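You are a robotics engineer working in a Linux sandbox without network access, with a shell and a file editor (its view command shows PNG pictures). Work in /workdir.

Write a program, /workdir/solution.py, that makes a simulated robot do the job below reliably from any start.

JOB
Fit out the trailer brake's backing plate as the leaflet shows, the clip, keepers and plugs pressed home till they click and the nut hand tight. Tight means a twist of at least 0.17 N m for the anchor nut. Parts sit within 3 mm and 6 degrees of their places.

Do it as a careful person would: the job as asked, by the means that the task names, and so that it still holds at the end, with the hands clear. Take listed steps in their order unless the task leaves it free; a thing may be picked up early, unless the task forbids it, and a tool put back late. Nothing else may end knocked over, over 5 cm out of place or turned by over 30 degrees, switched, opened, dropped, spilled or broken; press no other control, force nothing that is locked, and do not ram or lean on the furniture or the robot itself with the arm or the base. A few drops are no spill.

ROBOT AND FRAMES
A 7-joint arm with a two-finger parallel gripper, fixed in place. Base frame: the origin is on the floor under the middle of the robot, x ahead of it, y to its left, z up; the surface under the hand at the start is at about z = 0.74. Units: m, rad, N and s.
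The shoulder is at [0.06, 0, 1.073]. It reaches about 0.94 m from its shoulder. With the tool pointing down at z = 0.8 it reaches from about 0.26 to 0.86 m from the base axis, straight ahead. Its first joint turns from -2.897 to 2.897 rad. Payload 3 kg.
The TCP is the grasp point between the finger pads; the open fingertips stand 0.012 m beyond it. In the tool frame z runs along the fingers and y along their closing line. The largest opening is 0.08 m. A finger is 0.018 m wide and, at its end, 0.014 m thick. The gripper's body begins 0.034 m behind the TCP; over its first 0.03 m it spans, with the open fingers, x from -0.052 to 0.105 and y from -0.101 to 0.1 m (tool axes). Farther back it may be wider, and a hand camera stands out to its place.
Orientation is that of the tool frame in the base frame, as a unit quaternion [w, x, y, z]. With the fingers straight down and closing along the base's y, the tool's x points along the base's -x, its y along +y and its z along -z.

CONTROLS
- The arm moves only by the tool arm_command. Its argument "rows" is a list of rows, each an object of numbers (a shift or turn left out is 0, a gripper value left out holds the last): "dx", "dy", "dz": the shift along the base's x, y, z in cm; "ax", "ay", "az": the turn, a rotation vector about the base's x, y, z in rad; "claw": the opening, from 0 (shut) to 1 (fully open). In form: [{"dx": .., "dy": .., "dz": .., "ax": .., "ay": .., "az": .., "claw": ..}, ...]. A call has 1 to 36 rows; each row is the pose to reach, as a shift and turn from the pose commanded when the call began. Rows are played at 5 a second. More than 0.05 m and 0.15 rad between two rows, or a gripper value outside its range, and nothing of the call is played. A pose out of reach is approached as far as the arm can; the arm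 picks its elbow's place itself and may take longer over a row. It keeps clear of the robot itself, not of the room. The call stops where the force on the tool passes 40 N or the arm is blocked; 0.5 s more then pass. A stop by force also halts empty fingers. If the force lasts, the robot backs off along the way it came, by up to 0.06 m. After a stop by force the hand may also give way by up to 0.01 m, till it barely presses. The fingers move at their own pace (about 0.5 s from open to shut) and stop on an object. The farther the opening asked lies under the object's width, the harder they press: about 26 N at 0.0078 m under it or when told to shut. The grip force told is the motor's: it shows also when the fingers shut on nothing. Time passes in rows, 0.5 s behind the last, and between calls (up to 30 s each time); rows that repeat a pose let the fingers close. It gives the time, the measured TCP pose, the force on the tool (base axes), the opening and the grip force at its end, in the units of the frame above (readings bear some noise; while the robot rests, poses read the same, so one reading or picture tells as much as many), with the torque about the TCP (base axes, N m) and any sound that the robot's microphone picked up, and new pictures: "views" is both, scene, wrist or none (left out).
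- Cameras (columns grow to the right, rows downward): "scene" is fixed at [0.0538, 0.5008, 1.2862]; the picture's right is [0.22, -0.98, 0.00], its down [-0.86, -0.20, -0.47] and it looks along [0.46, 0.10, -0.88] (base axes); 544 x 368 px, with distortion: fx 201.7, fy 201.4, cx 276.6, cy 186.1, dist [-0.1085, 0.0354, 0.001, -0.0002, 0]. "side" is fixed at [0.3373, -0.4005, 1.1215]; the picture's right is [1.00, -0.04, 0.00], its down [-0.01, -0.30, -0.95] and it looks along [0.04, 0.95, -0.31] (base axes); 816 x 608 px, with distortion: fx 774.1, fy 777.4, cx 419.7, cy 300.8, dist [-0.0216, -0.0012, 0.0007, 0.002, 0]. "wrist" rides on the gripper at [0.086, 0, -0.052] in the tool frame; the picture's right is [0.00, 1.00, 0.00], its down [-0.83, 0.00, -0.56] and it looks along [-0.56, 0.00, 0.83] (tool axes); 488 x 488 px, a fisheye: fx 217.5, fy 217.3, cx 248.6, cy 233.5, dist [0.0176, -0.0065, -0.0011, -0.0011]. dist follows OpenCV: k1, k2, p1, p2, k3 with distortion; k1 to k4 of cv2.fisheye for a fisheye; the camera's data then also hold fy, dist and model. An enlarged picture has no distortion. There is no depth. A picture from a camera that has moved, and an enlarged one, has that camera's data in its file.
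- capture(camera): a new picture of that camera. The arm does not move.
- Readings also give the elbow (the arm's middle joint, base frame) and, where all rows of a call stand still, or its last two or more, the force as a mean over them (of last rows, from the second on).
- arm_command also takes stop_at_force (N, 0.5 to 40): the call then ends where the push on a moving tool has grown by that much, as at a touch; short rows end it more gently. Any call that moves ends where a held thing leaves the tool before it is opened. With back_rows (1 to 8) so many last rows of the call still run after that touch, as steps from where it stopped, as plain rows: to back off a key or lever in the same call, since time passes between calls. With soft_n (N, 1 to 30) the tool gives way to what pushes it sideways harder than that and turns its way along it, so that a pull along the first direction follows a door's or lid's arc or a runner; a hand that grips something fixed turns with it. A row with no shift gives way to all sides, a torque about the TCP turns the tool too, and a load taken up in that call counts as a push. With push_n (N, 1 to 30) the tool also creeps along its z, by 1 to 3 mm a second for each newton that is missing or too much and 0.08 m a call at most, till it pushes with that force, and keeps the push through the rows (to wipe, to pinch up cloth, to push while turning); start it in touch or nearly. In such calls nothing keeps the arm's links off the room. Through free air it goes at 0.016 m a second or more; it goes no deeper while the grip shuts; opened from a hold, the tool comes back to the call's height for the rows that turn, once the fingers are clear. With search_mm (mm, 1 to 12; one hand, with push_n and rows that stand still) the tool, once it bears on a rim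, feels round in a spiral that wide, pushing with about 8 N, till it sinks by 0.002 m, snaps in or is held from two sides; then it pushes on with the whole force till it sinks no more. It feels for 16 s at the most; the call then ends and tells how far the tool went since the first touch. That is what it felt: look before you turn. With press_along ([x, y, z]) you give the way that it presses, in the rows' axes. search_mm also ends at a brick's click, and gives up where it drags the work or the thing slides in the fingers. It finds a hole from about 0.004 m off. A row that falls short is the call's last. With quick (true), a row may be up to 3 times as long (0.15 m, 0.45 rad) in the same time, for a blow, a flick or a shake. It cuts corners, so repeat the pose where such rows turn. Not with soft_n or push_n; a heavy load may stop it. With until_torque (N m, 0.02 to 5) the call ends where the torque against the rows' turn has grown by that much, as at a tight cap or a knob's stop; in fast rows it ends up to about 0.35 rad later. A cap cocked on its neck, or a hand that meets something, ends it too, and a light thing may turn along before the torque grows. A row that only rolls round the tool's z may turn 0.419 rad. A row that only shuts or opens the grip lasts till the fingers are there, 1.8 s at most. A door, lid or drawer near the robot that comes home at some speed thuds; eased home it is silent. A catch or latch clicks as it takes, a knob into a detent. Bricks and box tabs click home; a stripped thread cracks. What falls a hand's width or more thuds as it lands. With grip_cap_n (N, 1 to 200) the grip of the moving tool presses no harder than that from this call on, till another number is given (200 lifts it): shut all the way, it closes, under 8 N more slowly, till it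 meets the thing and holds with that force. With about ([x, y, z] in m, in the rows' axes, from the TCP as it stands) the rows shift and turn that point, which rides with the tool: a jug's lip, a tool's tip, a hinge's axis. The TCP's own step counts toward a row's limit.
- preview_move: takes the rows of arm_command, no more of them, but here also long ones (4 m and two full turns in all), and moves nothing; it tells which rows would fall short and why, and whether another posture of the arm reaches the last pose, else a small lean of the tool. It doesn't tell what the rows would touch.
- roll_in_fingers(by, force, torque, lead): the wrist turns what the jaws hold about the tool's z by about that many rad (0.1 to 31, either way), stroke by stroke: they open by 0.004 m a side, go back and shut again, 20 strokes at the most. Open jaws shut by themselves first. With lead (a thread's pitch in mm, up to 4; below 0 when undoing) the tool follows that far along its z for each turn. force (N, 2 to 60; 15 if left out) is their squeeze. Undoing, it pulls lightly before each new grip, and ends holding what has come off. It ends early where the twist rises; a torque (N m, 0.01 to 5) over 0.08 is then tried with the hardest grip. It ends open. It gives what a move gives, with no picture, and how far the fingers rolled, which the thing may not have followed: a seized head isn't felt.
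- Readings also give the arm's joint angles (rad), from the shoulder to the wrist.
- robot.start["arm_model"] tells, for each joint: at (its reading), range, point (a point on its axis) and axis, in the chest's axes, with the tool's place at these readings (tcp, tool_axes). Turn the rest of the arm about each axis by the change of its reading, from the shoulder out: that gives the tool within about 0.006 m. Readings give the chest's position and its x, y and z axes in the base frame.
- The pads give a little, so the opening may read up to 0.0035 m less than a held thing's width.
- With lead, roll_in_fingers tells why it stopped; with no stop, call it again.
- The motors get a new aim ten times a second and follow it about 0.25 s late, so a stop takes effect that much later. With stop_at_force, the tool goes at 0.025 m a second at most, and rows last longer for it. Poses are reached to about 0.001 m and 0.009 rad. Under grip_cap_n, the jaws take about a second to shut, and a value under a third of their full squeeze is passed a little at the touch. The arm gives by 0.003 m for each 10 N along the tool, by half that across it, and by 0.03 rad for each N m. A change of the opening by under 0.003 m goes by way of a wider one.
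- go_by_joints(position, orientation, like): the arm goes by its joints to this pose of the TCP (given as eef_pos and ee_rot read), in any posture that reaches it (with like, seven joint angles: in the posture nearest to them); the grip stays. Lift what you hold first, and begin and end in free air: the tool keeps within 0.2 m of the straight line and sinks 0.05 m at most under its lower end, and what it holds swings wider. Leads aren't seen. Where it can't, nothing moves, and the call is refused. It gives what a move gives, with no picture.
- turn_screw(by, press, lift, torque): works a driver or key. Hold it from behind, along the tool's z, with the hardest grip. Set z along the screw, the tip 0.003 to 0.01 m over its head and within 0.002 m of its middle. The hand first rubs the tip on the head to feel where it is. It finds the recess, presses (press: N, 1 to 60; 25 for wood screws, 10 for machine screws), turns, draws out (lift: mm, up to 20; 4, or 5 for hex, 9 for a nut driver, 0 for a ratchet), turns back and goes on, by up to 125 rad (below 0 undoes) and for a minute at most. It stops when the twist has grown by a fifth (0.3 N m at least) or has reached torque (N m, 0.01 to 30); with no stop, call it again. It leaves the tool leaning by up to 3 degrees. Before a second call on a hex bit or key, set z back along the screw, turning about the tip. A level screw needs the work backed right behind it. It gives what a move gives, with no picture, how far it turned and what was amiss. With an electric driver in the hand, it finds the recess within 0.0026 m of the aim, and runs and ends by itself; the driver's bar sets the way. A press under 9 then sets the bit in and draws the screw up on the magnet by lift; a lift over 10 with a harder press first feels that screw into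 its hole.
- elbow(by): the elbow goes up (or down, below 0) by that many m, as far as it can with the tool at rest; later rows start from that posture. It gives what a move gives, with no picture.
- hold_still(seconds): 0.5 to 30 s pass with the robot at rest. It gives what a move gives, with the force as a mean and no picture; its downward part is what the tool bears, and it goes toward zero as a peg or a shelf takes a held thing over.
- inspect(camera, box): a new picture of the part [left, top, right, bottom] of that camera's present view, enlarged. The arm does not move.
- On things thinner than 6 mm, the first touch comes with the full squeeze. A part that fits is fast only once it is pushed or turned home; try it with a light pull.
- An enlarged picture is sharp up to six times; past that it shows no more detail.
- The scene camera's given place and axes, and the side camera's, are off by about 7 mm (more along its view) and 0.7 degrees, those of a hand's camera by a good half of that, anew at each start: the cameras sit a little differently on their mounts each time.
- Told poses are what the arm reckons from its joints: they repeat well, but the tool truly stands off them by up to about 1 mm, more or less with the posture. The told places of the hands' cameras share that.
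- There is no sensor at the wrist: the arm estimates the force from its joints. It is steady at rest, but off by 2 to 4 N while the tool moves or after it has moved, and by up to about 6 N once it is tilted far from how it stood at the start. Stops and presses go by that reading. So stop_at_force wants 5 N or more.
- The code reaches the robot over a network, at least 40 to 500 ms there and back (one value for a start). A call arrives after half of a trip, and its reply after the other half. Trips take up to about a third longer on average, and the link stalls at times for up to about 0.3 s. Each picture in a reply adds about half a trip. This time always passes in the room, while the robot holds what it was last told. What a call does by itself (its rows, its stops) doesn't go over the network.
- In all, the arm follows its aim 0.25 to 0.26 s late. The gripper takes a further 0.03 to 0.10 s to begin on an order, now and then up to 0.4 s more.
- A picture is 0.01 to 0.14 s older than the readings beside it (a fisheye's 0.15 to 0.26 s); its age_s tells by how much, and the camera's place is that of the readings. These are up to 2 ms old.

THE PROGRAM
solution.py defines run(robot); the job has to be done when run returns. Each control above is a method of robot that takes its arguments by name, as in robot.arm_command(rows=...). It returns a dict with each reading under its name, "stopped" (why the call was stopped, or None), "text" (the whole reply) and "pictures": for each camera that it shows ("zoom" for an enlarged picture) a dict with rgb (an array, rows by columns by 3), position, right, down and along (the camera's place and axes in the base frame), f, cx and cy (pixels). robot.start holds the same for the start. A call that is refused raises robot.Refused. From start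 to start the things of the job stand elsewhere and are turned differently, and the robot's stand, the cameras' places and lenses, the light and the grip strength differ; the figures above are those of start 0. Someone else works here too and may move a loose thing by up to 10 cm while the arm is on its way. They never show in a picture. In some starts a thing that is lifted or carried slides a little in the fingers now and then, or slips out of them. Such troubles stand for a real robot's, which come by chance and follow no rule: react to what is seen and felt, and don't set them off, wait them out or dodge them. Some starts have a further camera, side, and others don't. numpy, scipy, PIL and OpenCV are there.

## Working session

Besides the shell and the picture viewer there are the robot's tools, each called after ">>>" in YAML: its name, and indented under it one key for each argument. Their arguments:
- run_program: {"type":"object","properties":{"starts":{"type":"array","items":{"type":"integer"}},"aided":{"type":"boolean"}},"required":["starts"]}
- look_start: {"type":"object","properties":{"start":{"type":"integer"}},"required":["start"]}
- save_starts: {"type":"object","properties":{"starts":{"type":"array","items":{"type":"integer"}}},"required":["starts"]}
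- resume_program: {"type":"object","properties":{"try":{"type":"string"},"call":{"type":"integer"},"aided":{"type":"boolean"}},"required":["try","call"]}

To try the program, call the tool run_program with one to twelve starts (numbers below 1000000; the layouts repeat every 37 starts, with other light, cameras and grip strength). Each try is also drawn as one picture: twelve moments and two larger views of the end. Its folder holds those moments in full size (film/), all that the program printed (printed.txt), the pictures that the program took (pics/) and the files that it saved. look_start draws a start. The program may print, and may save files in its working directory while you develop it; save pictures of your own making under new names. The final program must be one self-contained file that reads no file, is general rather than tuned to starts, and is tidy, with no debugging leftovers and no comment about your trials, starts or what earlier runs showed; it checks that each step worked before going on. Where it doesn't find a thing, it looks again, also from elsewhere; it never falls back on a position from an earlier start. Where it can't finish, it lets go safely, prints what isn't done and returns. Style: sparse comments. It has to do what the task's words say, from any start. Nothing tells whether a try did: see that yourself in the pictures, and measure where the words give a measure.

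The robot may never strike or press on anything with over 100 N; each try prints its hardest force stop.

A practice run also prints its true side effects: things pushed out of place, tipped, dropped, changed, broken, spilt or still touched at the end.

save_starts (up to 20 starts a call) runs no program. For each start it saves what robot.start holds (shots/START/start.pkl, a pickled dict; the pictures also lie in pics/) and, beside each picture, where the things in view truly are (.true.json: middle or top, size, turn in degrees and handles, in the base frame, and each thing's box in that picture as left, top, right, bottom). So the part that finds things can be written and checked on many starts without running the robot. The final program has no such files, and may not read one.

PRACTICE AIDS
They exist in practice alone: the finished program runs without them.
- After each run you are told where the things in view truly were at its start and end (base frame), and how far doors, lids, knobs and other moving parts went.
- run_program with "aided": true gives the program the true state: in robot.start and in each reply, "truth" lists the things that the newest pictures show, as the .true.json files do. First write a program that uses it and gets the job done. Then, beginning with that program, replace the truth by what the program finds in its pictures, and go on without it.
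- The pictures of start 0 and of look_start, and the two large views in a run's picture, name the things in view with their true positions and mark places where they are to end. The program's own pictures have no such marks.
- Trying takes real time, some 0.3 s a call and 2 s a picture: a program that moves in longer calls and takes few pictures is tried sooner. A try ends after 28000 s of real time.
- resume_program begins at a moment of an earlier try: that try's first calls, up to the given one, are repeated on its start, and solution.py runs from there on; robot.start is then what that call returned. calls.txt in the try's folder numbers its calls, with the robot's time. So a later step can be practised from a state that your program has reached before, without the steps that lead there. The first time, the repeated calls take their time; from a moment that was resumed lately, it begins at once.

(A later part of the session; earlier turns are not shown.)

```bash
cd /workdir && ls && wc src/*.py && cat src/a_geo.py
```

```text
__pycache__
all.txt
ba.py
base.py
data0.pkl
dev.py
fitbig.py
fitplate.py
fitplate2.py
fitplate3.py
fitsmall.py
lst.py
mont.py
pfit.py
pics
runs
shots
solution.py
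src
start0
t1.py
t2.py
t3.py
t4.py
t5.py
t6.py
t7.py
t8.py
t9.py
tcal.py
tmp
x0.npy
x0b.npy
  386  2195 16013 src/a_geo.py
  165  1160  8252 src/b_models.py
  161   943  7730 src/c_arm.py
  436  2796 22475 src/d_see.py
  269  1807 13255 src/e_plan.py
 1417  8901 67725 total
"""Fits out the trailer brake's backing plate, guided by the wrist camera."""
import functools

import cv2
import numpy as np
from scipy.spatial import ConvexHull
from scipy.spatial.transform import Rotation

MM = 1e-3
X, Y, Z = np.eye(3)


# ---------------------------------------------------------------- poses

def rot(vec):
    return cv2.Rodrigues(np.asarray(vec, float))[0]


def rotvec(R):
    return Rotation.from_matrix(R).as_rotvec()


def pose(p=(0, 0, 0), R=None):
    T = np.eye(4)
    T[:3, 3] = p
    if R is not None:
        T[:3, :3] = R
    return T


def inv(T):
    return pose(-T[:3, :3].T @ T[:3, 3], T[:3, :3].T)


def apply(T, points):
    return np.asarray(points, float) @ T[:3, :3].T + T[:3, 3]


def shifted(T, by):
    return pose(T[:3, 3] + by, T[:3, :3])


def nudged(T, x):
    """T shifted by x[:3] and turned about its own origin by x[3:], in the outer axes."""
    return pose(T[:3, 3] + x[:3], rot(x[3:]) @ T[:3, :3])


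def difference(T, T0):
    return np.r_[T[:3, 3] - T0[:3, 3], rotvec(T[:3, :3] @ T0[:3, :3].T)]


def norm(v):
    return np.linalg.norm(v, axis=-1)


def unit(v):
    return v / np.maximum(norm(v), 1e-12)[..., None]


def heading(angle):
    return np.array([np.cos(angle), np.sin(angle), 0.0])


def bearing(v):
    return np.arctan2(v[1], v[0])


def wrap(angle):
    return (angle + np.pi) % (2 * np.pi) - np.pi


def angle_between(a, b):
    return np.arctan2(norm(np.cross(a, b)), np.dot(a, b))


def swing(a, b):
    """The shortest rotation that takes direction a to direction b."""
    axis = np.cross(a, b)
    if norm(axis) < 1e-9:
        axis = np.cross(a, X if abs(a[0]) < 0.9 else Y)
    return rot(unit(axis) * angle_between(a, b))


# ---------------------------------------------------------------- shapes

class Shape:
    """A mesh of quads with the edges that can show in a picture."""

    def __init__(self, pieces):
        verts, quads, edges, sides, lines = [], [], [], [], []
        nv = nq = 0
        for v, q, drawn in pieces:
            keep = norm(np.cross(v[q[:, 2]] - v[q[:, 0]], v[q[:, 3]] - v[q[:, 1]])) > 1e-14
            q = q[keep]
            owners = {}
            for i, quad in enumerate(q.tolist()):
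                for a, b in zip(quad, quad[1:] + quad[:1]):
                    owners.setdefault((min(a, b), max(a, b)), []).append(i)
            for (a, b), faces in owners.items():
                edges.append((a + nv, b + nv))
                sides.append((faces[0] + nq, faces[-1] + nq))
                lines.append(drawn(a, b))
            verts.append(v)
            quads.append(q + nv)
            nv, nq = nv + len(v), nq + len(q)
        self.verts, self.quads = np.vstack(verts), np.vstack(quads)
        self.edges, self.sides, self.lines = np.array(edges), np.array(sides), np.array(lines)
        corner = self.verts[self.quads]
        self.normals = unit(np.cross(corner[:, 2] - corner[:, 0], corner[:, 3] - corner[:, 1]))
        self.offsets = (self.normals * corner[:, 0]).sum(1)

    def facing(self, eye):
        return self.normals @ eye > self.offsets

    def cloud(self, gap):
        """Points spread over the surface, at most gap apart."""
        points = []
        for a, b, c, d in self.verts[self.quads]:
            s = np.linspace(0, 1, int(max(norm(b - a), norm(c - d)) / gap) + 2)[:, None, None]
            t = np.linspace(0, 1, int(max(norm(d - a), norm(c - b)) / gap) + 2)[None, :, None]
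            points.append(((a + s * (b - a)) * (1 - t) + (d + s * (c - d)) * t).reshape(-1, 3))
        points = np.vstack(points)
        return points[np.unique(np.round(points / (0.7 * gap)), axis=0, return_index=True)[1]]


def lathe(profile, at=(0, 0), n=32, arc=None, smooth=False):
    """A counter-clockwise (radius, height) outline in mm, turned about z; arc is in degrees."""
    profile = np.array(profile, float)
    m = len(profile)
    angles = np.radians(np.linspace(*(arc or (0, 360)), n + 1))[:n + bool(arc)]
    v = np.array([[at[0] + r * np.cos(a), at[1] + r * np.sin(a), z] for a in angles for r, z in profile])
    k = len(angles)
    q = [(i * m + j, (i + 1) % k * m + j, (i + 1) % k * m + (j + 1) % m, i * m + (j + 1) % m)
         for i in range(n) for j in range(m)]
    if arc:
        q += [(0, 1, 2, 3), (n * m + 3, n * m + 2, n * m + 1, n * m)]

    def drawn(a, b):
        if a // m != b // m:
            return not smooth
        return a // m in (0, n) if arc else n <= 6 and profile[a % m, 1] != profile[b % m, 1]
    return v * MM, np.array(q), drawn


def ring(inner, outer, low, high, **how):
    return lathe([(inner, low), (outer, low), (outer, high), (inner, high)], **how)


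def rod(radius, low, high, chamfer=0.0, **how):
    top = [(radius, high - chamfer), (radius - chamfer, high)] if chamfer else [(radius, high)]
    return lathe([(0, low), (radius, low)] + top + [(0, high)], **how)


def block(xs, ys, zs):
    v = np.array([(x, y, z) for x in sorted(xs) for y in sorted(ys) for z in sorted(zs)], float)
    q = [(0, 1, 3, 2), (4, 6, 7, 5), (0, 4, 5, 1), (2, 3, 7, 6), (0, 2, 6, 4), (1, 5, 7, 3)]
    return v * MM, np.array(q), lambda a, b: True


def moved(T, pieces):
    return [(apply(T, v), q, drawn) for v, q, drawn in pieces]


# ---------------------------------------------------------------- pictures and fitting

class View:
    """A wrist picture with the camera's told pose."""

    def __init__(self, picture):
        self.rgb = np.asarray(picture["rgb"])
        axes = np.array([picture["right"], picture["down"], picture["along"]], float).T
        self.told = pose(picture["position"], Rotation.from_matrix(axes).as_matrix())
        self.focal = np.array([picture["f"], picture.get("fy", picture["f"])])
        self.centre = np.array([picture["cx"], picture["cy"]], float)
        self.dist = np.array(picture["dist"][:4]) if picture.get("model") == "fisheye" else None
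        self.size = np.array(self.rgb.shape[1::-1])
        self.cam = self.told
        self.known = np.ones(self.size[::-1], bool)
        self.white = np.full(3, 128.0)
        self.hand = self.covered = None
        self.blockers = []
        self.blurred = {}

    def pixels(self, c):
        """Pixel places of points given in the camera's frame."""
        if self.dist is None:
            return c[..., :2] / np.maximum(c[..., 2:], 1e-4) * self.focal + self.centre
        r = norm(c[..., :2])
        a = np.arctan2(r, c[..., 2])
        bent = a * (1 + a ** 2 * np.polyval(self.dist[::-1], np.minimum(a, 1.3) ** 2))
        return c[..., :2] * (bent / np.maximum(r, 1e-9))[..., None] * self.focal + self.centre

    def project(self, points):
        return self.pixels(apply(inv(self.cam), points))

    def rays(self, px):
        m = (np.asarray(px, float) - self.centre) / self.focal
        if self.dist is not None:
            bent = np.maximum(norm(m), 1e-9)
            a = bent
            for _ in range(5):
                a = bent / (1 + a ** 2 * np.polyval(self.dist[::-1], np.minimum(a, 1.3) ** 2))
            m = m * (np.tan(np.minimum(a, 1.4)) / bent)[..., None]
        return unit(np.concatenate([m, np.ones_like(m[..., :1])], -1)) @ self.cam[:3, :3].T

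    def on_level(self, px, z):
        d = self.rays(px)
        return self.cam[:3, 3] + d * ((z - self.cam[2, 3]) / np.minimum(d[..., 2:], -1e-3))

    def inside(self, px, margin=3):
        return ((px > margin) & (px < self.size - 1 - margin)).all(-1)

    def tones(self, blur):
        if blur not in self.blurred:
            self.blurred[blur] = np.log(cv2.GaussianBlur(self.rgb.astype(np.float32), (0, 0), blur) + 12)
        return self.blurred[blur]

    def sees(self, points, margin=3):
        """Which points lie in the picture and not behind the hand."""
        local = apply(inv(self.cam), points)
        px = self.pixels(local)
        if self.covered is None:
            hand = silhouette(self, *self.hand) if self.hand else np.zeros(self.size[::-1], bool)
            self.covered = cv2.dilate(hand.astype(np.uint8), np.ones((7, 7)))
        free = sample(self.covered, px.reshape(1, -1, 2) if px.ndim < 3 else px).reshape(px.shape[:-1]) == 0
        return self.inside(px, margin) & (local[..., 2] > 0.4 * norm(local)) & free

    def facing(self, centre, radius, scale):
        """The view turned straight at a point and resampled to scale metres a pixel."""
        ray = centre - self.cam[:3, 3]
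        R = swing(self.cam[:3, 2], ray) @ self.cam[:3, :3]
        half = int(radius / scale)
        grid = np.mgrid[-half:half + 1, -half:half + 1][::-1].transpose(1, 2, 0) * scale
        px = self.project(centre + grid @ R[:, :2].T)
        shrink = norm(px[half, half + 1] - px[half, half])
        source = cv2.GaussianBlur(self.rgb, (0, 0), 0.4 * shrink) if shrink > 1.5 else self.rgb
        view = View(dict(rgb=sample(source, px), position=self.cam[:3, 3], right=R[:, 0], down=R[:, 1],
                         along=R[:, 2], f=norm(ray) / scale, cx=half, cy=half))
        view.hand, view.blockers, view.white = self.hand, self.blockers, self.white
        view.known = self.inside(px, 1)
        return view


def sample(image, px):
    px = px.astype(np.float32)
    return cv2.remap(image, px[..., 0], px[..., 1], cv2.INTER_LINEAR, borderMode=cv2.BORDER_REPLICATE)


def hidden(points, shape, T, slack=0.5 * MM):
    """Which points the shape at T hides from an eye at the origin."""
    front = shape.facing(inv(T)[:3, 3])
    corners = apply(T, shape.verts)[shape.quads[front]]
    ahead = corners[..., 2].max(1) > 2 * MM
    corners, normals = corners[ahead], shape.normals[front][ahead] @ T[:3, :3].T
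    flat = corners[..., :2] / np.maximum(corners[..., 2:], 1 * MM)
    p = points[:, :2] / np.maximum(points[:, 2:], 1 * MM)
    low, high = flat.min(1), flat.max(1)
    i, j = np.nonzero((p[:, :1] > low[:, 0]) & (p[:, :1] < high[:, 0])
                      & (p[:, 1:] > low[:, 1]) & (p[:, 1:] < high[:, 1]))
    spoke = flat[j] - p[i, None]
    onward = np.roll(spoke, -1, 1)
    within = (spoke[..., 0] * onward[..., 1] - spoke[..., 1] * onward[..., 0] <= 1e-14).all(1)
    behind = ((corners[j, 0] - points[i]) * normals[j]).sum(1) > 0.2 * slack
    result = np.zeros(len(points), bool)
    result[i[within & behind]] = True
    return result


def outline(view, shape, T, spacing):
    """Visible points on the shape's edges, in its own frame: edge numbers and fractions."""
    C = inv(view.cam) @ T
    front = shape.facing(inv(C)[:3, 3])[shape.sides]
    index = np.nonzero((front[:, 0] != front[:, 1]) | (shape.lines & front[:, 0]))[0]
    ends = apply(C, shape.verts)[shape.edges[index]]
    px = view.pixels(ends)
    length = np.minimum(norm(px[:, 1] - px[:, 0]), 1500) * (ends[..., 2].min(1) > 5 * MM)
    total = np.cumsum(length)
    marks = np.arange(spacing / 2, total[-1], spacing)
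    k = np.searchsorted(total, marks)
    t = 1 - (total[k] - marks) / length[k]
    points = ends[k, 0] + t[:, None] * (ends[k, 1] - ends[k, 0])
    px = view.pixels(points)
    keep = np.nonzero(view.inside(px))[0]
    keep = keep[view.known[px[keep, 1].astype(int), px[keep, 0].astype(int)]]
    for other, place in [(shape, T)] + [view.hand] * bool(view.hand) + view.blockers:
        keep = keep[~hidden(points[keep], other, inv(view.cam) @ place)]
    return index[k[keep]], t[keep]


def edge_points(shape, index, t):
    a, b = shape.verts[shape.edges[index, 0]], shape.verts[shape.edges[index, 1]]
    return a + t[:, None] * (b - a), unit(b - a)


def edge_pixels(view, T, points, tangents):
    px = view.project(apply(T, points))
    along = unit(view.project(apply(T, points + 0.1 * MM * tangents)) - px)
    return px, along[:, ::-1] * [-1, 1]


def contrast(view, px, normal, steps, blur):
    """The strength of the picture's edges across each normal, at the given offsets."""
    image = view.tones(blur)
    spots = px[:, None] + normal[:, None] * steps[None, :, None]
    across, along = normal[:, None] * blur, normal[:, None, ::-1] * [-1, 1] * blur
    rise = sum(sample(image, spots + across + s * along) - sample(image, spots - across + s * along)
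               for s in (-1.5, 0, 1.5)) / 3
    drift = sample(image, spots + along) - sample(image, spots - along)
    grey = rise.mean(-1, keepdims=True)
    strength = np.sqrt(grey[..., 0] ** 2 + 3 * ((rise - grey) ** 2).sum(-1))
    return np.maximum(strength - 0.7 * np.abs(drift.mean(-1)), 0)


def match_edges(view, px, normal, reach):
    """For each point, the offset to the likeliest edge within reach, and its weight."""
    blur = 0.8 if reach <= 5 else 1.3 if reach <= 12 else 2.2
    steps = np.arange(-reach, reach + 0.01, blur * 0.625)
    s = contrast(view, px, normal, steps, blur)
    mid = s[:, 1:-1]
    worth = mid / (mid + 0.08) * ((mid >= s[:, :-2]) & (mid >= s[:, 2:]))
    k = (worth * np.exp(-0.8 * (steps[1:-1] / reach) ** 2)).argmax(1)
    rows = np.arange(len(px))
    left, top, right = s[rows, k], s[rows, k + 1], s[rows, k + 2]
    between = np.clip(0.5 * (right - left) / np.maximum(2 * top - left - right, 1e-6), -0.5, 0.5)
    return steps[k + 1] + between * (steps[1] - steps[0]), worth[rows, k] ** 2


def edge_terms(view, shape, T, reach, spacing=4.0, with_camera=False):
    """Edge offsets in pixels, their weights, and how they change with the pose (and camera)."""
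    points, tangents = edge_points(shape, *outline(view, shape, T, spacing))
    if len(points) < 4:
        return np.zeros(0), np.zeros(0), np.zeros((0, 12 if with_camera else 6))
    px, normal = edge_pixels(view, T, points, tangents)
    offset, weight = match_edges(view, px, normal, reach)
    tiny = 1e-5 * np.eye(6)
    frames = [inv(view.cam) @ nudged(T, e) for e in tiny]
    if with_camera:
        frames += [inv(view.cam @ nudged(np.eye(4), e)) @ T for e in tiny]
    slopes = [((view.pixels(apply(C, points)) - px) * normal).sum(1) / 1e-5 for C in frames]
    return offset, weight, np.array(slopes).T


def robust_step(terms, reach, strayed, sigma):
    offset, weight, J = (np.concatenate(t) for t in zip(*terms))
    firmness = 1 / np.asarray(sigma, float) ** 2
    step = np.zeros(J.shape[1])
    for k in range(5):
        w = 0.25 * weight / (1 + ((offset - J @ step) / (0.3 * reach)) ** 2) ** (1 + k // 3)
        w /= max(1.0, reach / 4) ** 2
        step = np.linalg.solve((J.T * w) @ J + np.diag(firmness), J.T @ (w * offset) - firmness * strayed)
    return step


def refine(views, shape, T, reaches, sigma, prior=None, spacing=4.0):
    """The pose near T that lays the shape's edges on the pictures' edges."""
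    prior = T if prior is None else prior
    for reach in reaches:
        terms = [edge_terms(v, shape, T, reach, spacing) for v in views]
        T = nudged(T, robust_step(terms, reach, difference(T, prior), sigma))
    return T


def support(view, shape, T, slack=1.5):
    """The share of the shape's visible edges that the picture shows, and their number."""
    points, tangents = edge_points(shape, *outline(view, shape, T, 3.0))
    if len(points) < 8:
        return 0.0, 0
    px, normal = edge_pixels(view, T, points, tangents)
    steps = np.arange(-12, 13) * 0.25 * slack
    s = contrast(view, px, normal, steps, 1.0)
    near = s[:, 8:17].max(1)
    lift = np.maximum(near - 0.6 * np.minimum(s[:, :3].mean(1), s[:, -3:].mean(1)), 0)
    peaked = np.minimum(near / np.maximum(s.max(1), 1e-6), 1) ** 2
    return float((peaked * lift ** 2 / (lift ** 2 + 0.04 ** 2)).mean()), len(points)


def silhouette(view, shape, T, frontal=0.0):
    """The mask of the pixels that the shape covers; with frontal, only by faces turned that much to the camera."""
    C = inv(view.cam) @ T
    eye = inv(C)[:3, 3]
    corners = apply(C, shape.verts)[shape.quads[shape.normals @ eye - shape.offsets > frontal * norm(eye)]]
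    corners = corners[corners[..., 2].min(1) > 2 * MM]
    mask = np.zeros(view.size[::-1], np.uint8)
    for quad in np.round(np.clip(view.pixels(corners), -4000, 4000) * 8).astype(np.int32):
        cv2.fillConvexPoly(mask, quad, 1, shift=3)
    return mask > 0
```

```bash
cd /workdir && cat src/b_models.py src/c_arm.py
```

```text
# ---------------------------------------------------------------- the brake
# Plate frame, in mm: origin in the middle of the plate's face, y toward its TOP mark.

TABLE_TO_PLATE = 20.7 * MM
TABLE, BOARD = -TABLE_TO_PLATE, -11.7 * MM
BOARD_X, BOARD_Y = (-0.399, 0.399), (-0.179, 0.147)
TABLE_X, TABLE_Y = (-0.58, 0.62), (-0.217, 0.55)
HOLD_PINS = [(-98.6, 0.0), (98.6, 0.0)]
SHOE_PINS = [(-62.0, 79.4), (62.0, 79.4)]
SOCKETS = [(50.6, 35.4), (59.7, -16.0)]
GUIDES = [(-38.4, -26.9), (-59.6, -41.7)]
LEVER_PIN, POST, STUD, CRADLE = (-15.5, 57.95), (0.0, -60.0), (0.0, 101.8), (0.0, -103.5)


def cradle(x, y, z):
    pieces = []
    for side in (-1, 1):
        xs = (x + 4.9 * side, x + 11 * side)
        pieces.append(block(xs, (y - 11.7, y + 11.7), (z, z + 11)))
        for end in (-1, 1):
            pieces.append(block(xs, (y + 7.8 * end, y + 11.7 * end), (z + 11, z + 20)))
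            pieces.append(block(xs, (y + 10.4 * end, y + 11.7 * end), (z + 20, z + 24.4)))
    return pieces


def plate_pieces():
    pieces = [ring(35.6, 131.7, -0.1, 0, n=40), ring(131.9, 134.9, -3, 5.5, n=32),
              rod(16.1, 0, 22.2, at=STUD), rod(6.25, 22.2, 41.8, 1.2, at=STUD, n=24),
              rod(4.55, 0, 24.1, 1.2, at=LEVER_PIN, n=24)]
    for at in HOLD_PINS:
        pieces += [rod(9.05, 0, 18.5, at=at, n=24), rod(3.15, 18.5, 58.2, 0.85, at=at, n=16)]
    for at in SHOE_PINS:
        pieces += [rod(9.05, 0, 18.5, at=at, n=24), rod(5.0, 18.5, 30.2, 1.2, at=at, n=24)]
    pieces += [ring(6.3, 10.9, 0, 7.8, at=at) for at in SOCKETS]
    pieces += [lathe([(0, 0), (2.95, 0), (2.95, 10), (1.1, 14), (0, 14)], at=at, n=12) for at in GUIDES]
    return pieces + cradle(*CRADLE, 0)


def holder_pieces():
    """The wooden rests and pegs of the kit's board."""
    low, high = BOARD / MM, BOARD / MM + 8
    pieces = cradle(301, -141, low) + [block((163, 177), (-154, -97), (low, high)),
                                       rod(4.2, low, low + 10, at=(-170, -75), n=12)]
    for x in (168, 215):
        pieces += [ring(6.3, 10, low, high, at=(x, -55), n=16), rod(2.7, low, low + 10, at=(x, 55), n=8),
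                   block((x - 5, x + 5), (94, 127), (low, high))]
    for angle in (130, 180, 258):
        pieces += moved(pose((-0.1595, 0.0495, 0), rot(np.radians(angle) * Z)), [block((43, 74), (-5, 5), (low, high))])
    return pieces


def coil(inner, outer, height, bend):
    h, c = height / 2, bend
    right = [(outer - c, -h), (outer - 0.3 * c, 0.3 * c - h), (outer, c - h),
             (outer, h - c), (outer - 0.3 * c, h - 0.3 * c), (outer - c, h)]
    return [lathe(right + [(inner + outer - r, z) for r, z in right[::-1]], smooth=True)]


def cap(outer, inner, height, depth):
    h = height / 2
    return [lathe([(inner, -h), (outer, -h), (outer, h - 0.8), (outer - 0.8, h), (0, h), (0, depth - h),
                   (inner, depth - h)])]


def hexagon(flats, bore, height):
    r, h = flats / 2, height / 2
    v, q, drawn = lathe([(bore, -h), (r, -h), (r, 1 - h), (r, h - 1), (r, h), (bore, h)], n=24)
    side = np.isin(np.arange(len(v)) % 6, (2, 3))
    v[side, :2] /= np.cos(np.arctan2(v[side, 1], v[side, 0]) % (np.pi / 3) - np.pi / 6)[:, None]
    return [(v, q, lambda a, b: a % 6 in (0, 1, 4, 5) if a // 6 != b // 6 else a % 24 == 2 and b == a + 1)]


def shoe(side, lining):
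    def arc(a, b):
        return (a, b) if side > 0 else (180 - b, 180 - a)
    pin = side > 0
    return [ring(84.8, 118.2, 18.5, 21.6, arc=arc(-64.9, 78), n=28),
            ring(118.2, 120.3, 0, 39.8, arc=arc(-63.3, 70.1), n=28),
            ring(120.3, 125.2, 0.8, 39, arc=arc(*lining), n=28),
            ring(3.73, 3.74, 18.5, 21.62, at=HOLD_PINS[pin], n=16),
            ring(5.62, 5.63, 18.5, 21.62, at=SHOE_PINS[pin], n=16)]


PLATE = Shape(plate_pieces())
PLATE_FITTINGS = Shape(plate_pieces()[2:])
PLATE_CENTRE = Shape([ring(35.6, 35.7, -0.1, 0, n=40)])
PLATE_ROUGHLY = Shape([ring(35.6, 35.7, -0.1, 0, n=40)] + [ring(6.3, 10.9, 7.7, 7.8, at=at) for at in SOCKETS])
HOLDERS = Shape(holder_pieces())
LEAFLET = Shape([block((-210, 210), (0, 190), (0, 1))]
                + moved(pose(R=rot(np.pi / 3 * X)), [block((-210, 210), (0, 297), (-2, 0))]))


class Kind:
    """A sort of part. Round ones are centred, with z up their axis; the others lie in the plate's frame."""

    def __init__(self, name, pieces, materials, count=1, round_=True, reversible=False, tilts=(0, 180)):
        self.name, self.materials, self.count = name, materials.split(), count
        self.round, self.reversible, self.tilts = round_, reversible, tilts
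        self.shape = Shape(pieces)
        self.cloud = self.shape.cloud(0.9 * MM if round_ else 1.3 * MM)
        self.sparse = self.cloud[::len(self.cloud) // 500 + 1]
        self.middle = (self.cloud.min(0) + self.cloud.max(0)) / 2
        self.centred = Shape(moved(pose(-self.middle), pieces))
        self.radius = norm(self.cloud - self.middle).max()
        self.scale = 0.006 * np.sqrt(self.radius)
        self.templates = {}
        self.lining = self.cloud[(abs(norm(self.cloud[:, :2]) - 0.123) < MM) & (self.cloud[:, 2] > 0.038)][::5]


KINDS = {kind.name: kind for kind in [
    Kind("brown shoe", shoe(-1, (-40, 56.1)), "dark steel", round_=False),
    Kind("grey shoe", shoe(1, (-58, 66.2)), "dark steel", round_=False),
    Kind("lever", [ring(50.9, 68.9, 0, 8, arc=(112, 263), n=24), ring(5.1, 11, 0, 8, at=LEVER_PIN),
                   rod(12, 0, 8, at=POST), rod(5.05, 8, 51, 1.2, at=POST, n=24)], "gold", round_=False),
    Kind("magnet", [lathe([(5.6, -10), (24.9, -10), (24.9, 9), (23, 10), (18.8, 10), (11.05, 10), (6.8, 10),
                           (5.6, 8.8)], n=48)], "copper steel dark"),
    Kind("adjuster", [lathe([(0, -39.8), (6.2, -39.8), (7, -39), (7, -2.9), (13.7, -2.9), (13.7, 2.9), (7, 2.9),
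                             (7, 39), (6.2, 39.8), (0, 39.8)])], "steel gold", reversible=True, tilts=(60, 90)),
    Kind("washer", [ring(6.85, 21.95, -1.6, 1.6, n=48)], "steel", reversible=True, tilts=(0, 50)),
    Kind("keeper", cap(10.95, 3.9, 10.8, 8.5), "gold", count=2),
    Kind("plug", [lathe([(0, -9.5), (5, -9.5), (5.75, -8.7), (5.75, -2.45), (10.95, -2.45), (10.95, 7.5), (9, 9.5),
                         (0, 9.5)])], "dark", count=2),
    Kind("red spring", coil(4.0, 8.45, 21.6, 1.9), "red", count=2, reversible=True, tilts=(0, 90)),
    Kind("green spring", coil(5.8, 10.9, 12.2, 2.4), "green", reversible=True, tilts=(0, 90)),
    Kind("seat", [ring(3.7, 10.95, -2.7, 2.7)], "steel", count=2, reversible=True, tilts=(0, 90)),
    Kind("clip", cap(9.0, 5.8, 13.6, 10.8), "steel"),
    Kind("nut", hexagon(22.2, 6.5, 12), "steel", reversible=True, tilts=(0, 90)),
]}


# ---------------------------------------------------------------- the hand, in the tool frame

CAMERA_PITCH = np.arctan2(0.5626, 0.8267)
CAMERA_MOUNT = pose((0.0865, 0, -0.052), rot(-CAMERA_PITCH * Y) @ rot(np.pi / 2 * Z))
FINGERTIP = 12 * MM
FULLY_OPEN = 0.08
PALM = [block((-19, 19), (-101, 101), (-50, -34)), block((-27, 27), (-101, 101), (-108, -50))]


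def finger_pieces(side, gap):
    y = gap / 2 / MM
    return [block((-9, 9), (side * y, side * (y + 14)), (-5.5, 12)),
            block((-10, 10), (side * (y + 8), side * (y + 20)), (-13, -5.5)),
            block((-10.5, 10.5), (side * (y + 12), side * (y + 26)), (-34, -13))]


def hand_shape(gap):
    """What of the hand can stand in the wrist camera's view."""
    return Shape(finger_pieces(1, gap - 1.5 * MM) + finger_pieces(-1, gap - 1.5 * MM) + PALM)


FINGER_POINTS = Shape(finger_pieces(1, 0)).cloud(3 * MM)
BODY_POINTS = Shape([block((-21, 21), (-103, 103), (-50, -32)), block((-29, 29), (-103, 103), (-108, -50)),
                     block((-54, -27), (-27, 27), (-82, -42)), block((-46, 46), (-50, 50), (-200, -108)),
                     block((27, 70), (-7, 7), (-105, -62))]
                    + moved(CAMERA_MOUNT, [block((-15, 15), (-12, 15), (-28, 2))])).cloud(7 * MM)


@functools.cache
def hand_points(*gaps):
    """Points on the hand with the fingers at each of these openings, and the corners among them."""
    points = np.vstack([(FINGER_POINTS + gap / 2 * Y) * [1, side, 1] for gap in gaps for side in (-1, 1)] + [BODY_POINTS])
    return points, points[ConvexHull(points).vertices]


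# ---------------------------------------------------------------- the arm

UPPER_ARM, FOREARM, FOREARM_KINK, WRIST_OFFSET, HAND_LENGTH = 0.3266, 0.3928, 0.211, 0.088, 0.207
STRAIGHT_DOWN = np.diag([-1.0, 1.0, -1.0])


def attitude(yaw, lean=(0, 0, 0)):
    """Fingers down with the camera looking toward yaw, then turned by the rotation vector lean."""
    return rot(lean) @ rot(yaw * Z) @ STRAIGHT_DOWN


def viewpoint(at, distance, slant, yaw, tilt):
    """The tool pose whose camera sees a point from that far and that slant, looking toward yaw."""
    R = attitude(yaw) @ rot(tilt * Y)
    return pose(at + distance * (np.cos(slant) * Z - np.sin(slant) * heading(yaw)) - R @ CAMERA_MOUNT[:3, 3], R)


def yaw_and_lean(R):
    upright = swing(-Z, R[:, 2])
    return bearing(-(upright.T @ R)[:, 0]), rotvec(upright)


class Arm:
    """Moves the tool to absolute poses, in the frame of the wrist camera's told places."""

    def __init__(self, robot):
        self.robot = robot
        start = robot.start
        model = start["arm_model"]
        self.shoulder = np.array(start["chest position"]) + model["point"][1]
        self.roll_range = model["range"][6]
        self.offsets = []
        self.mount_error, self.white = np.eye(4), np.full(3, 128.0)
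        self.claw = FULLY_OPEN
        self.sounds = []
        self.read(start)
        self.aim = self.at

    def read(self, reply):
        w, x, y, z = reply["ee_rot"]
        self.told = pose(reply["eef_pos"], Rotation.from_quat([x, y, z, w]).as_matrix())
        self.at = nudged(self.told, np.mean(self.offsets[-12:], 0)) if self.offsets else self.told
        self.force = np.array(reply["force"], float)
        self.opening = reply["opening"]
        self.roll = reply["joint angles"][6]
        self.stopped = reply["stopped"]
        self.sounds += [line for line in reply["text"].splitlines() if line.startswith(("sound", "heard"))]
        return reply

    def posture(self, T):
        """Spare reach (m), wrist bend and roll (rad) of the elbow-up posture for a tool pose."""
        axis = T[:3, 2]
        hub = T[:3, 3] - HAND_LENGTH * axis - self.shoulder
        forearm = unit(hub * [1, 1, 0]) - 0.4 * Z
        for _ in range(6):
            out = unit(forearm - (forearm @ axis) * axis)
            wrist = hub - WRIST_OFFSET * out
            span = norm(wrist)
            inner = np.arccos(np.clip((span ** 2 + FOREARM ** 2 - UPPER_ARM ** 2) / (2 * span * FOREARM), -1, 1))
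            pitch = np.arcsin(wrist[2] / span) - inner - FOREARM_KINK
            forearm = np.cos(pitch) * unit(wrist * [1, 1, 0]) + np.sin(pitch) * Z
        middle = np.mean(self.roll_range)
        roll = middle + wrap(np.arctan2(np.cross(out, -T[:3, 0]) @ axis, -out @ T[:3, 0]) - middle)
        ahead = np.cross(Z, wrist) @ np.cross(forearm, axis) > -0.3 * norm(np.cross(Z, wrist)) * norm(
            np.cross(forearm, axis))
        return UPPER_ARM + FOREARM - span, angle_between(forearm, axis) * (1 if ahead else -1), roll

    def reaches(self, T, spare=0.004, slack=0.12):
        left, bend, roll = self.posture(T)
        return (spare < left < 0.46 and bend > 0.3
                and self.roll_range[0] + slack < roll < self.roll_range[1] - slack)

    def roll_from(self, T, roll):
        """The tool's yaw counted from the arm's plane, unwrapped like the given roll."""
        return roll + wrap(bearing(T[:3, 3] - self.shoulder) - yaw_and_lean(T[:3, :3])[0] - roll)

    def between(self, A, B, roll_a):
        """A function of 0..1 that leads from pose A to B without winding the wrist past its stops."""
        a, b = self.roll_from(A, roll_a), self.roll_from(B, self.posture(B)[2])
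        if norm(rotvec(B[:3, :3] @ A[:3, :3].T)) < 0.2:
            b = a + wrap(b - a)
        lean_a, lean_b = yaw_and_lean(A[:3, :3])[1], yaw_and_lean(B[:3, :3])[1]
        yaw_a, yaw_b = bearing(A[:3, 3] - self.shoulder) - a, bearing(B[:3, 3] - self.shoulder) - b

        out_a, out_b = ((T[:3, 3] - self.shoulder) * [1, 1, 0] for T in (A, B))
        far = norm(out_b - out_a) > 0.1

        def at(t):
            T = pose(A[:3, 3] + t * (B[:3, 3] - A[:3, 3]),
                     attitude(yaw_a + t * (yaw_b - yaw_a), lean_a + t * (lean_b - lean_a)))
            out = out_a + t * (out_b - out_a)
            if far:
                T = shifted(T, unit(out) * max(0, min(0.4, norm(out_a), norm(out_b)) - norm(out)))
            if far or turn > 0.2:
                T = shifted(T, unit(out) * min(0, self.posture(T)[0] - 0.02 * min(1, 5 * t, 5 - 5 * t)))
            return T if t < 1 else B
        turn = abs(yaw_b - yaw_a) + norm(lean_b - lean_a)
        return at, turn

    def route(self, waypoints, step=0.04, turn=0.135):
        poses, A, roll = [], self.aim, self.roll
        for B in waypoints:
            at, angle = self.between(A, B, roll)
            n = max(1, int(np.ceil(max(norm(B[:3, 3] - A[:3, 3]) / step, angle / turn))))
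            marks = np.arange(1, n + 1) / n if n < 3 else np.r_[(np.arange(n) + 0.5) / n, 1]
            poses += [at(t) for t in marks]
            A, roll = B, self.posture(B)[2]
        return poses

    def play(self, poses, claw=None, touching=False, **options):
        """Runs through the poses, one a row. True if nothing stopped the arm."""
        if claw is not None:
            self.claw = float(np.clip(claw, 0, FULLY_OPEN))
        while poses:
            chunk = []
            for T in poses[:36]:
                d = difference(T, self.aim)
                if chunk and norm(d[3:]) > 2.9:
                    break
                chunk.append(dict(zip(("dx", "dy", "dz", "ax", "ay", "az"), (d * [100, 100, 100, 1, 1, 1]).tolist()),
                                  claw=self.claw / FULLY_OPEN))
            last, poses = poses[len(chunk) - 1], poses[len(chunk):]
            self.read(self.robot.arm_command(rows=chunk, **options))
            astray = not touching and norm(self.at[:3, 3] - last[:3, 3]) > 0.012
            self.aim = self.at if self.stopped or astray else last
            if self.stopped or astray:
                return False
        return True

    def go(self, *waypoints, step=0.04, turn=0.135, rest=0, **options):
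        return self.play(self.route(waypoints, step, turn) + [waypoints[-1]] * rest, **options)

    def grip(self, width, **options):
        return self.play([self.aim] * 2, claw=width, touching=True, **options)

    def wait(self, seconds=0.5):
        self.read(self.robot.hold_still(seconds=seconds))

    def camera(self, T=None):
        return (self.at if T is None else T) @ CAMERA_MOUNT @ self.mount_error

    def picture(self, points=None, margin=0.0):
        """A wrist picture: the whole view, or enlarged round the given points."""
        if points is None:
            view = View(self.robot.capture(camera="wrist")["pictures"]["wrist"])
        else:
            lens = View(self.robot.start["pictures"]["wrist"])
            local = apply(inv(self.camera()), np.reshape(points, (-1, 3)))
            px = lens.pixels(local)
            pad = max(lens.focal[0] * margin / norm(local).mean(), 4)
            middle = np.clip((px.min(0) + px.max(0)) / 2, 60, lens.size - 60)
            half = np.clip(np.ptp(px, axis=0) / 2 + pad, 36, 170)
            box = np.r_[np.maximum(middle - half, 20), np.minimum(middle + half, lens.size - 20)]
            view = View(self.robot.inspect(camera="wrist", box=box.tolist())["pictures"]["zoom"])
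        self.aim = self.at = view.tool = view.told @ inv(CAMERA_MOUNT)
        self.offsets.append(difference(self.at, self.told))
        view.cam = view.told @ self.mount_error
        view.hand, view.white = (hand_shape(self.opening), view.tool), self.white
        return view
```

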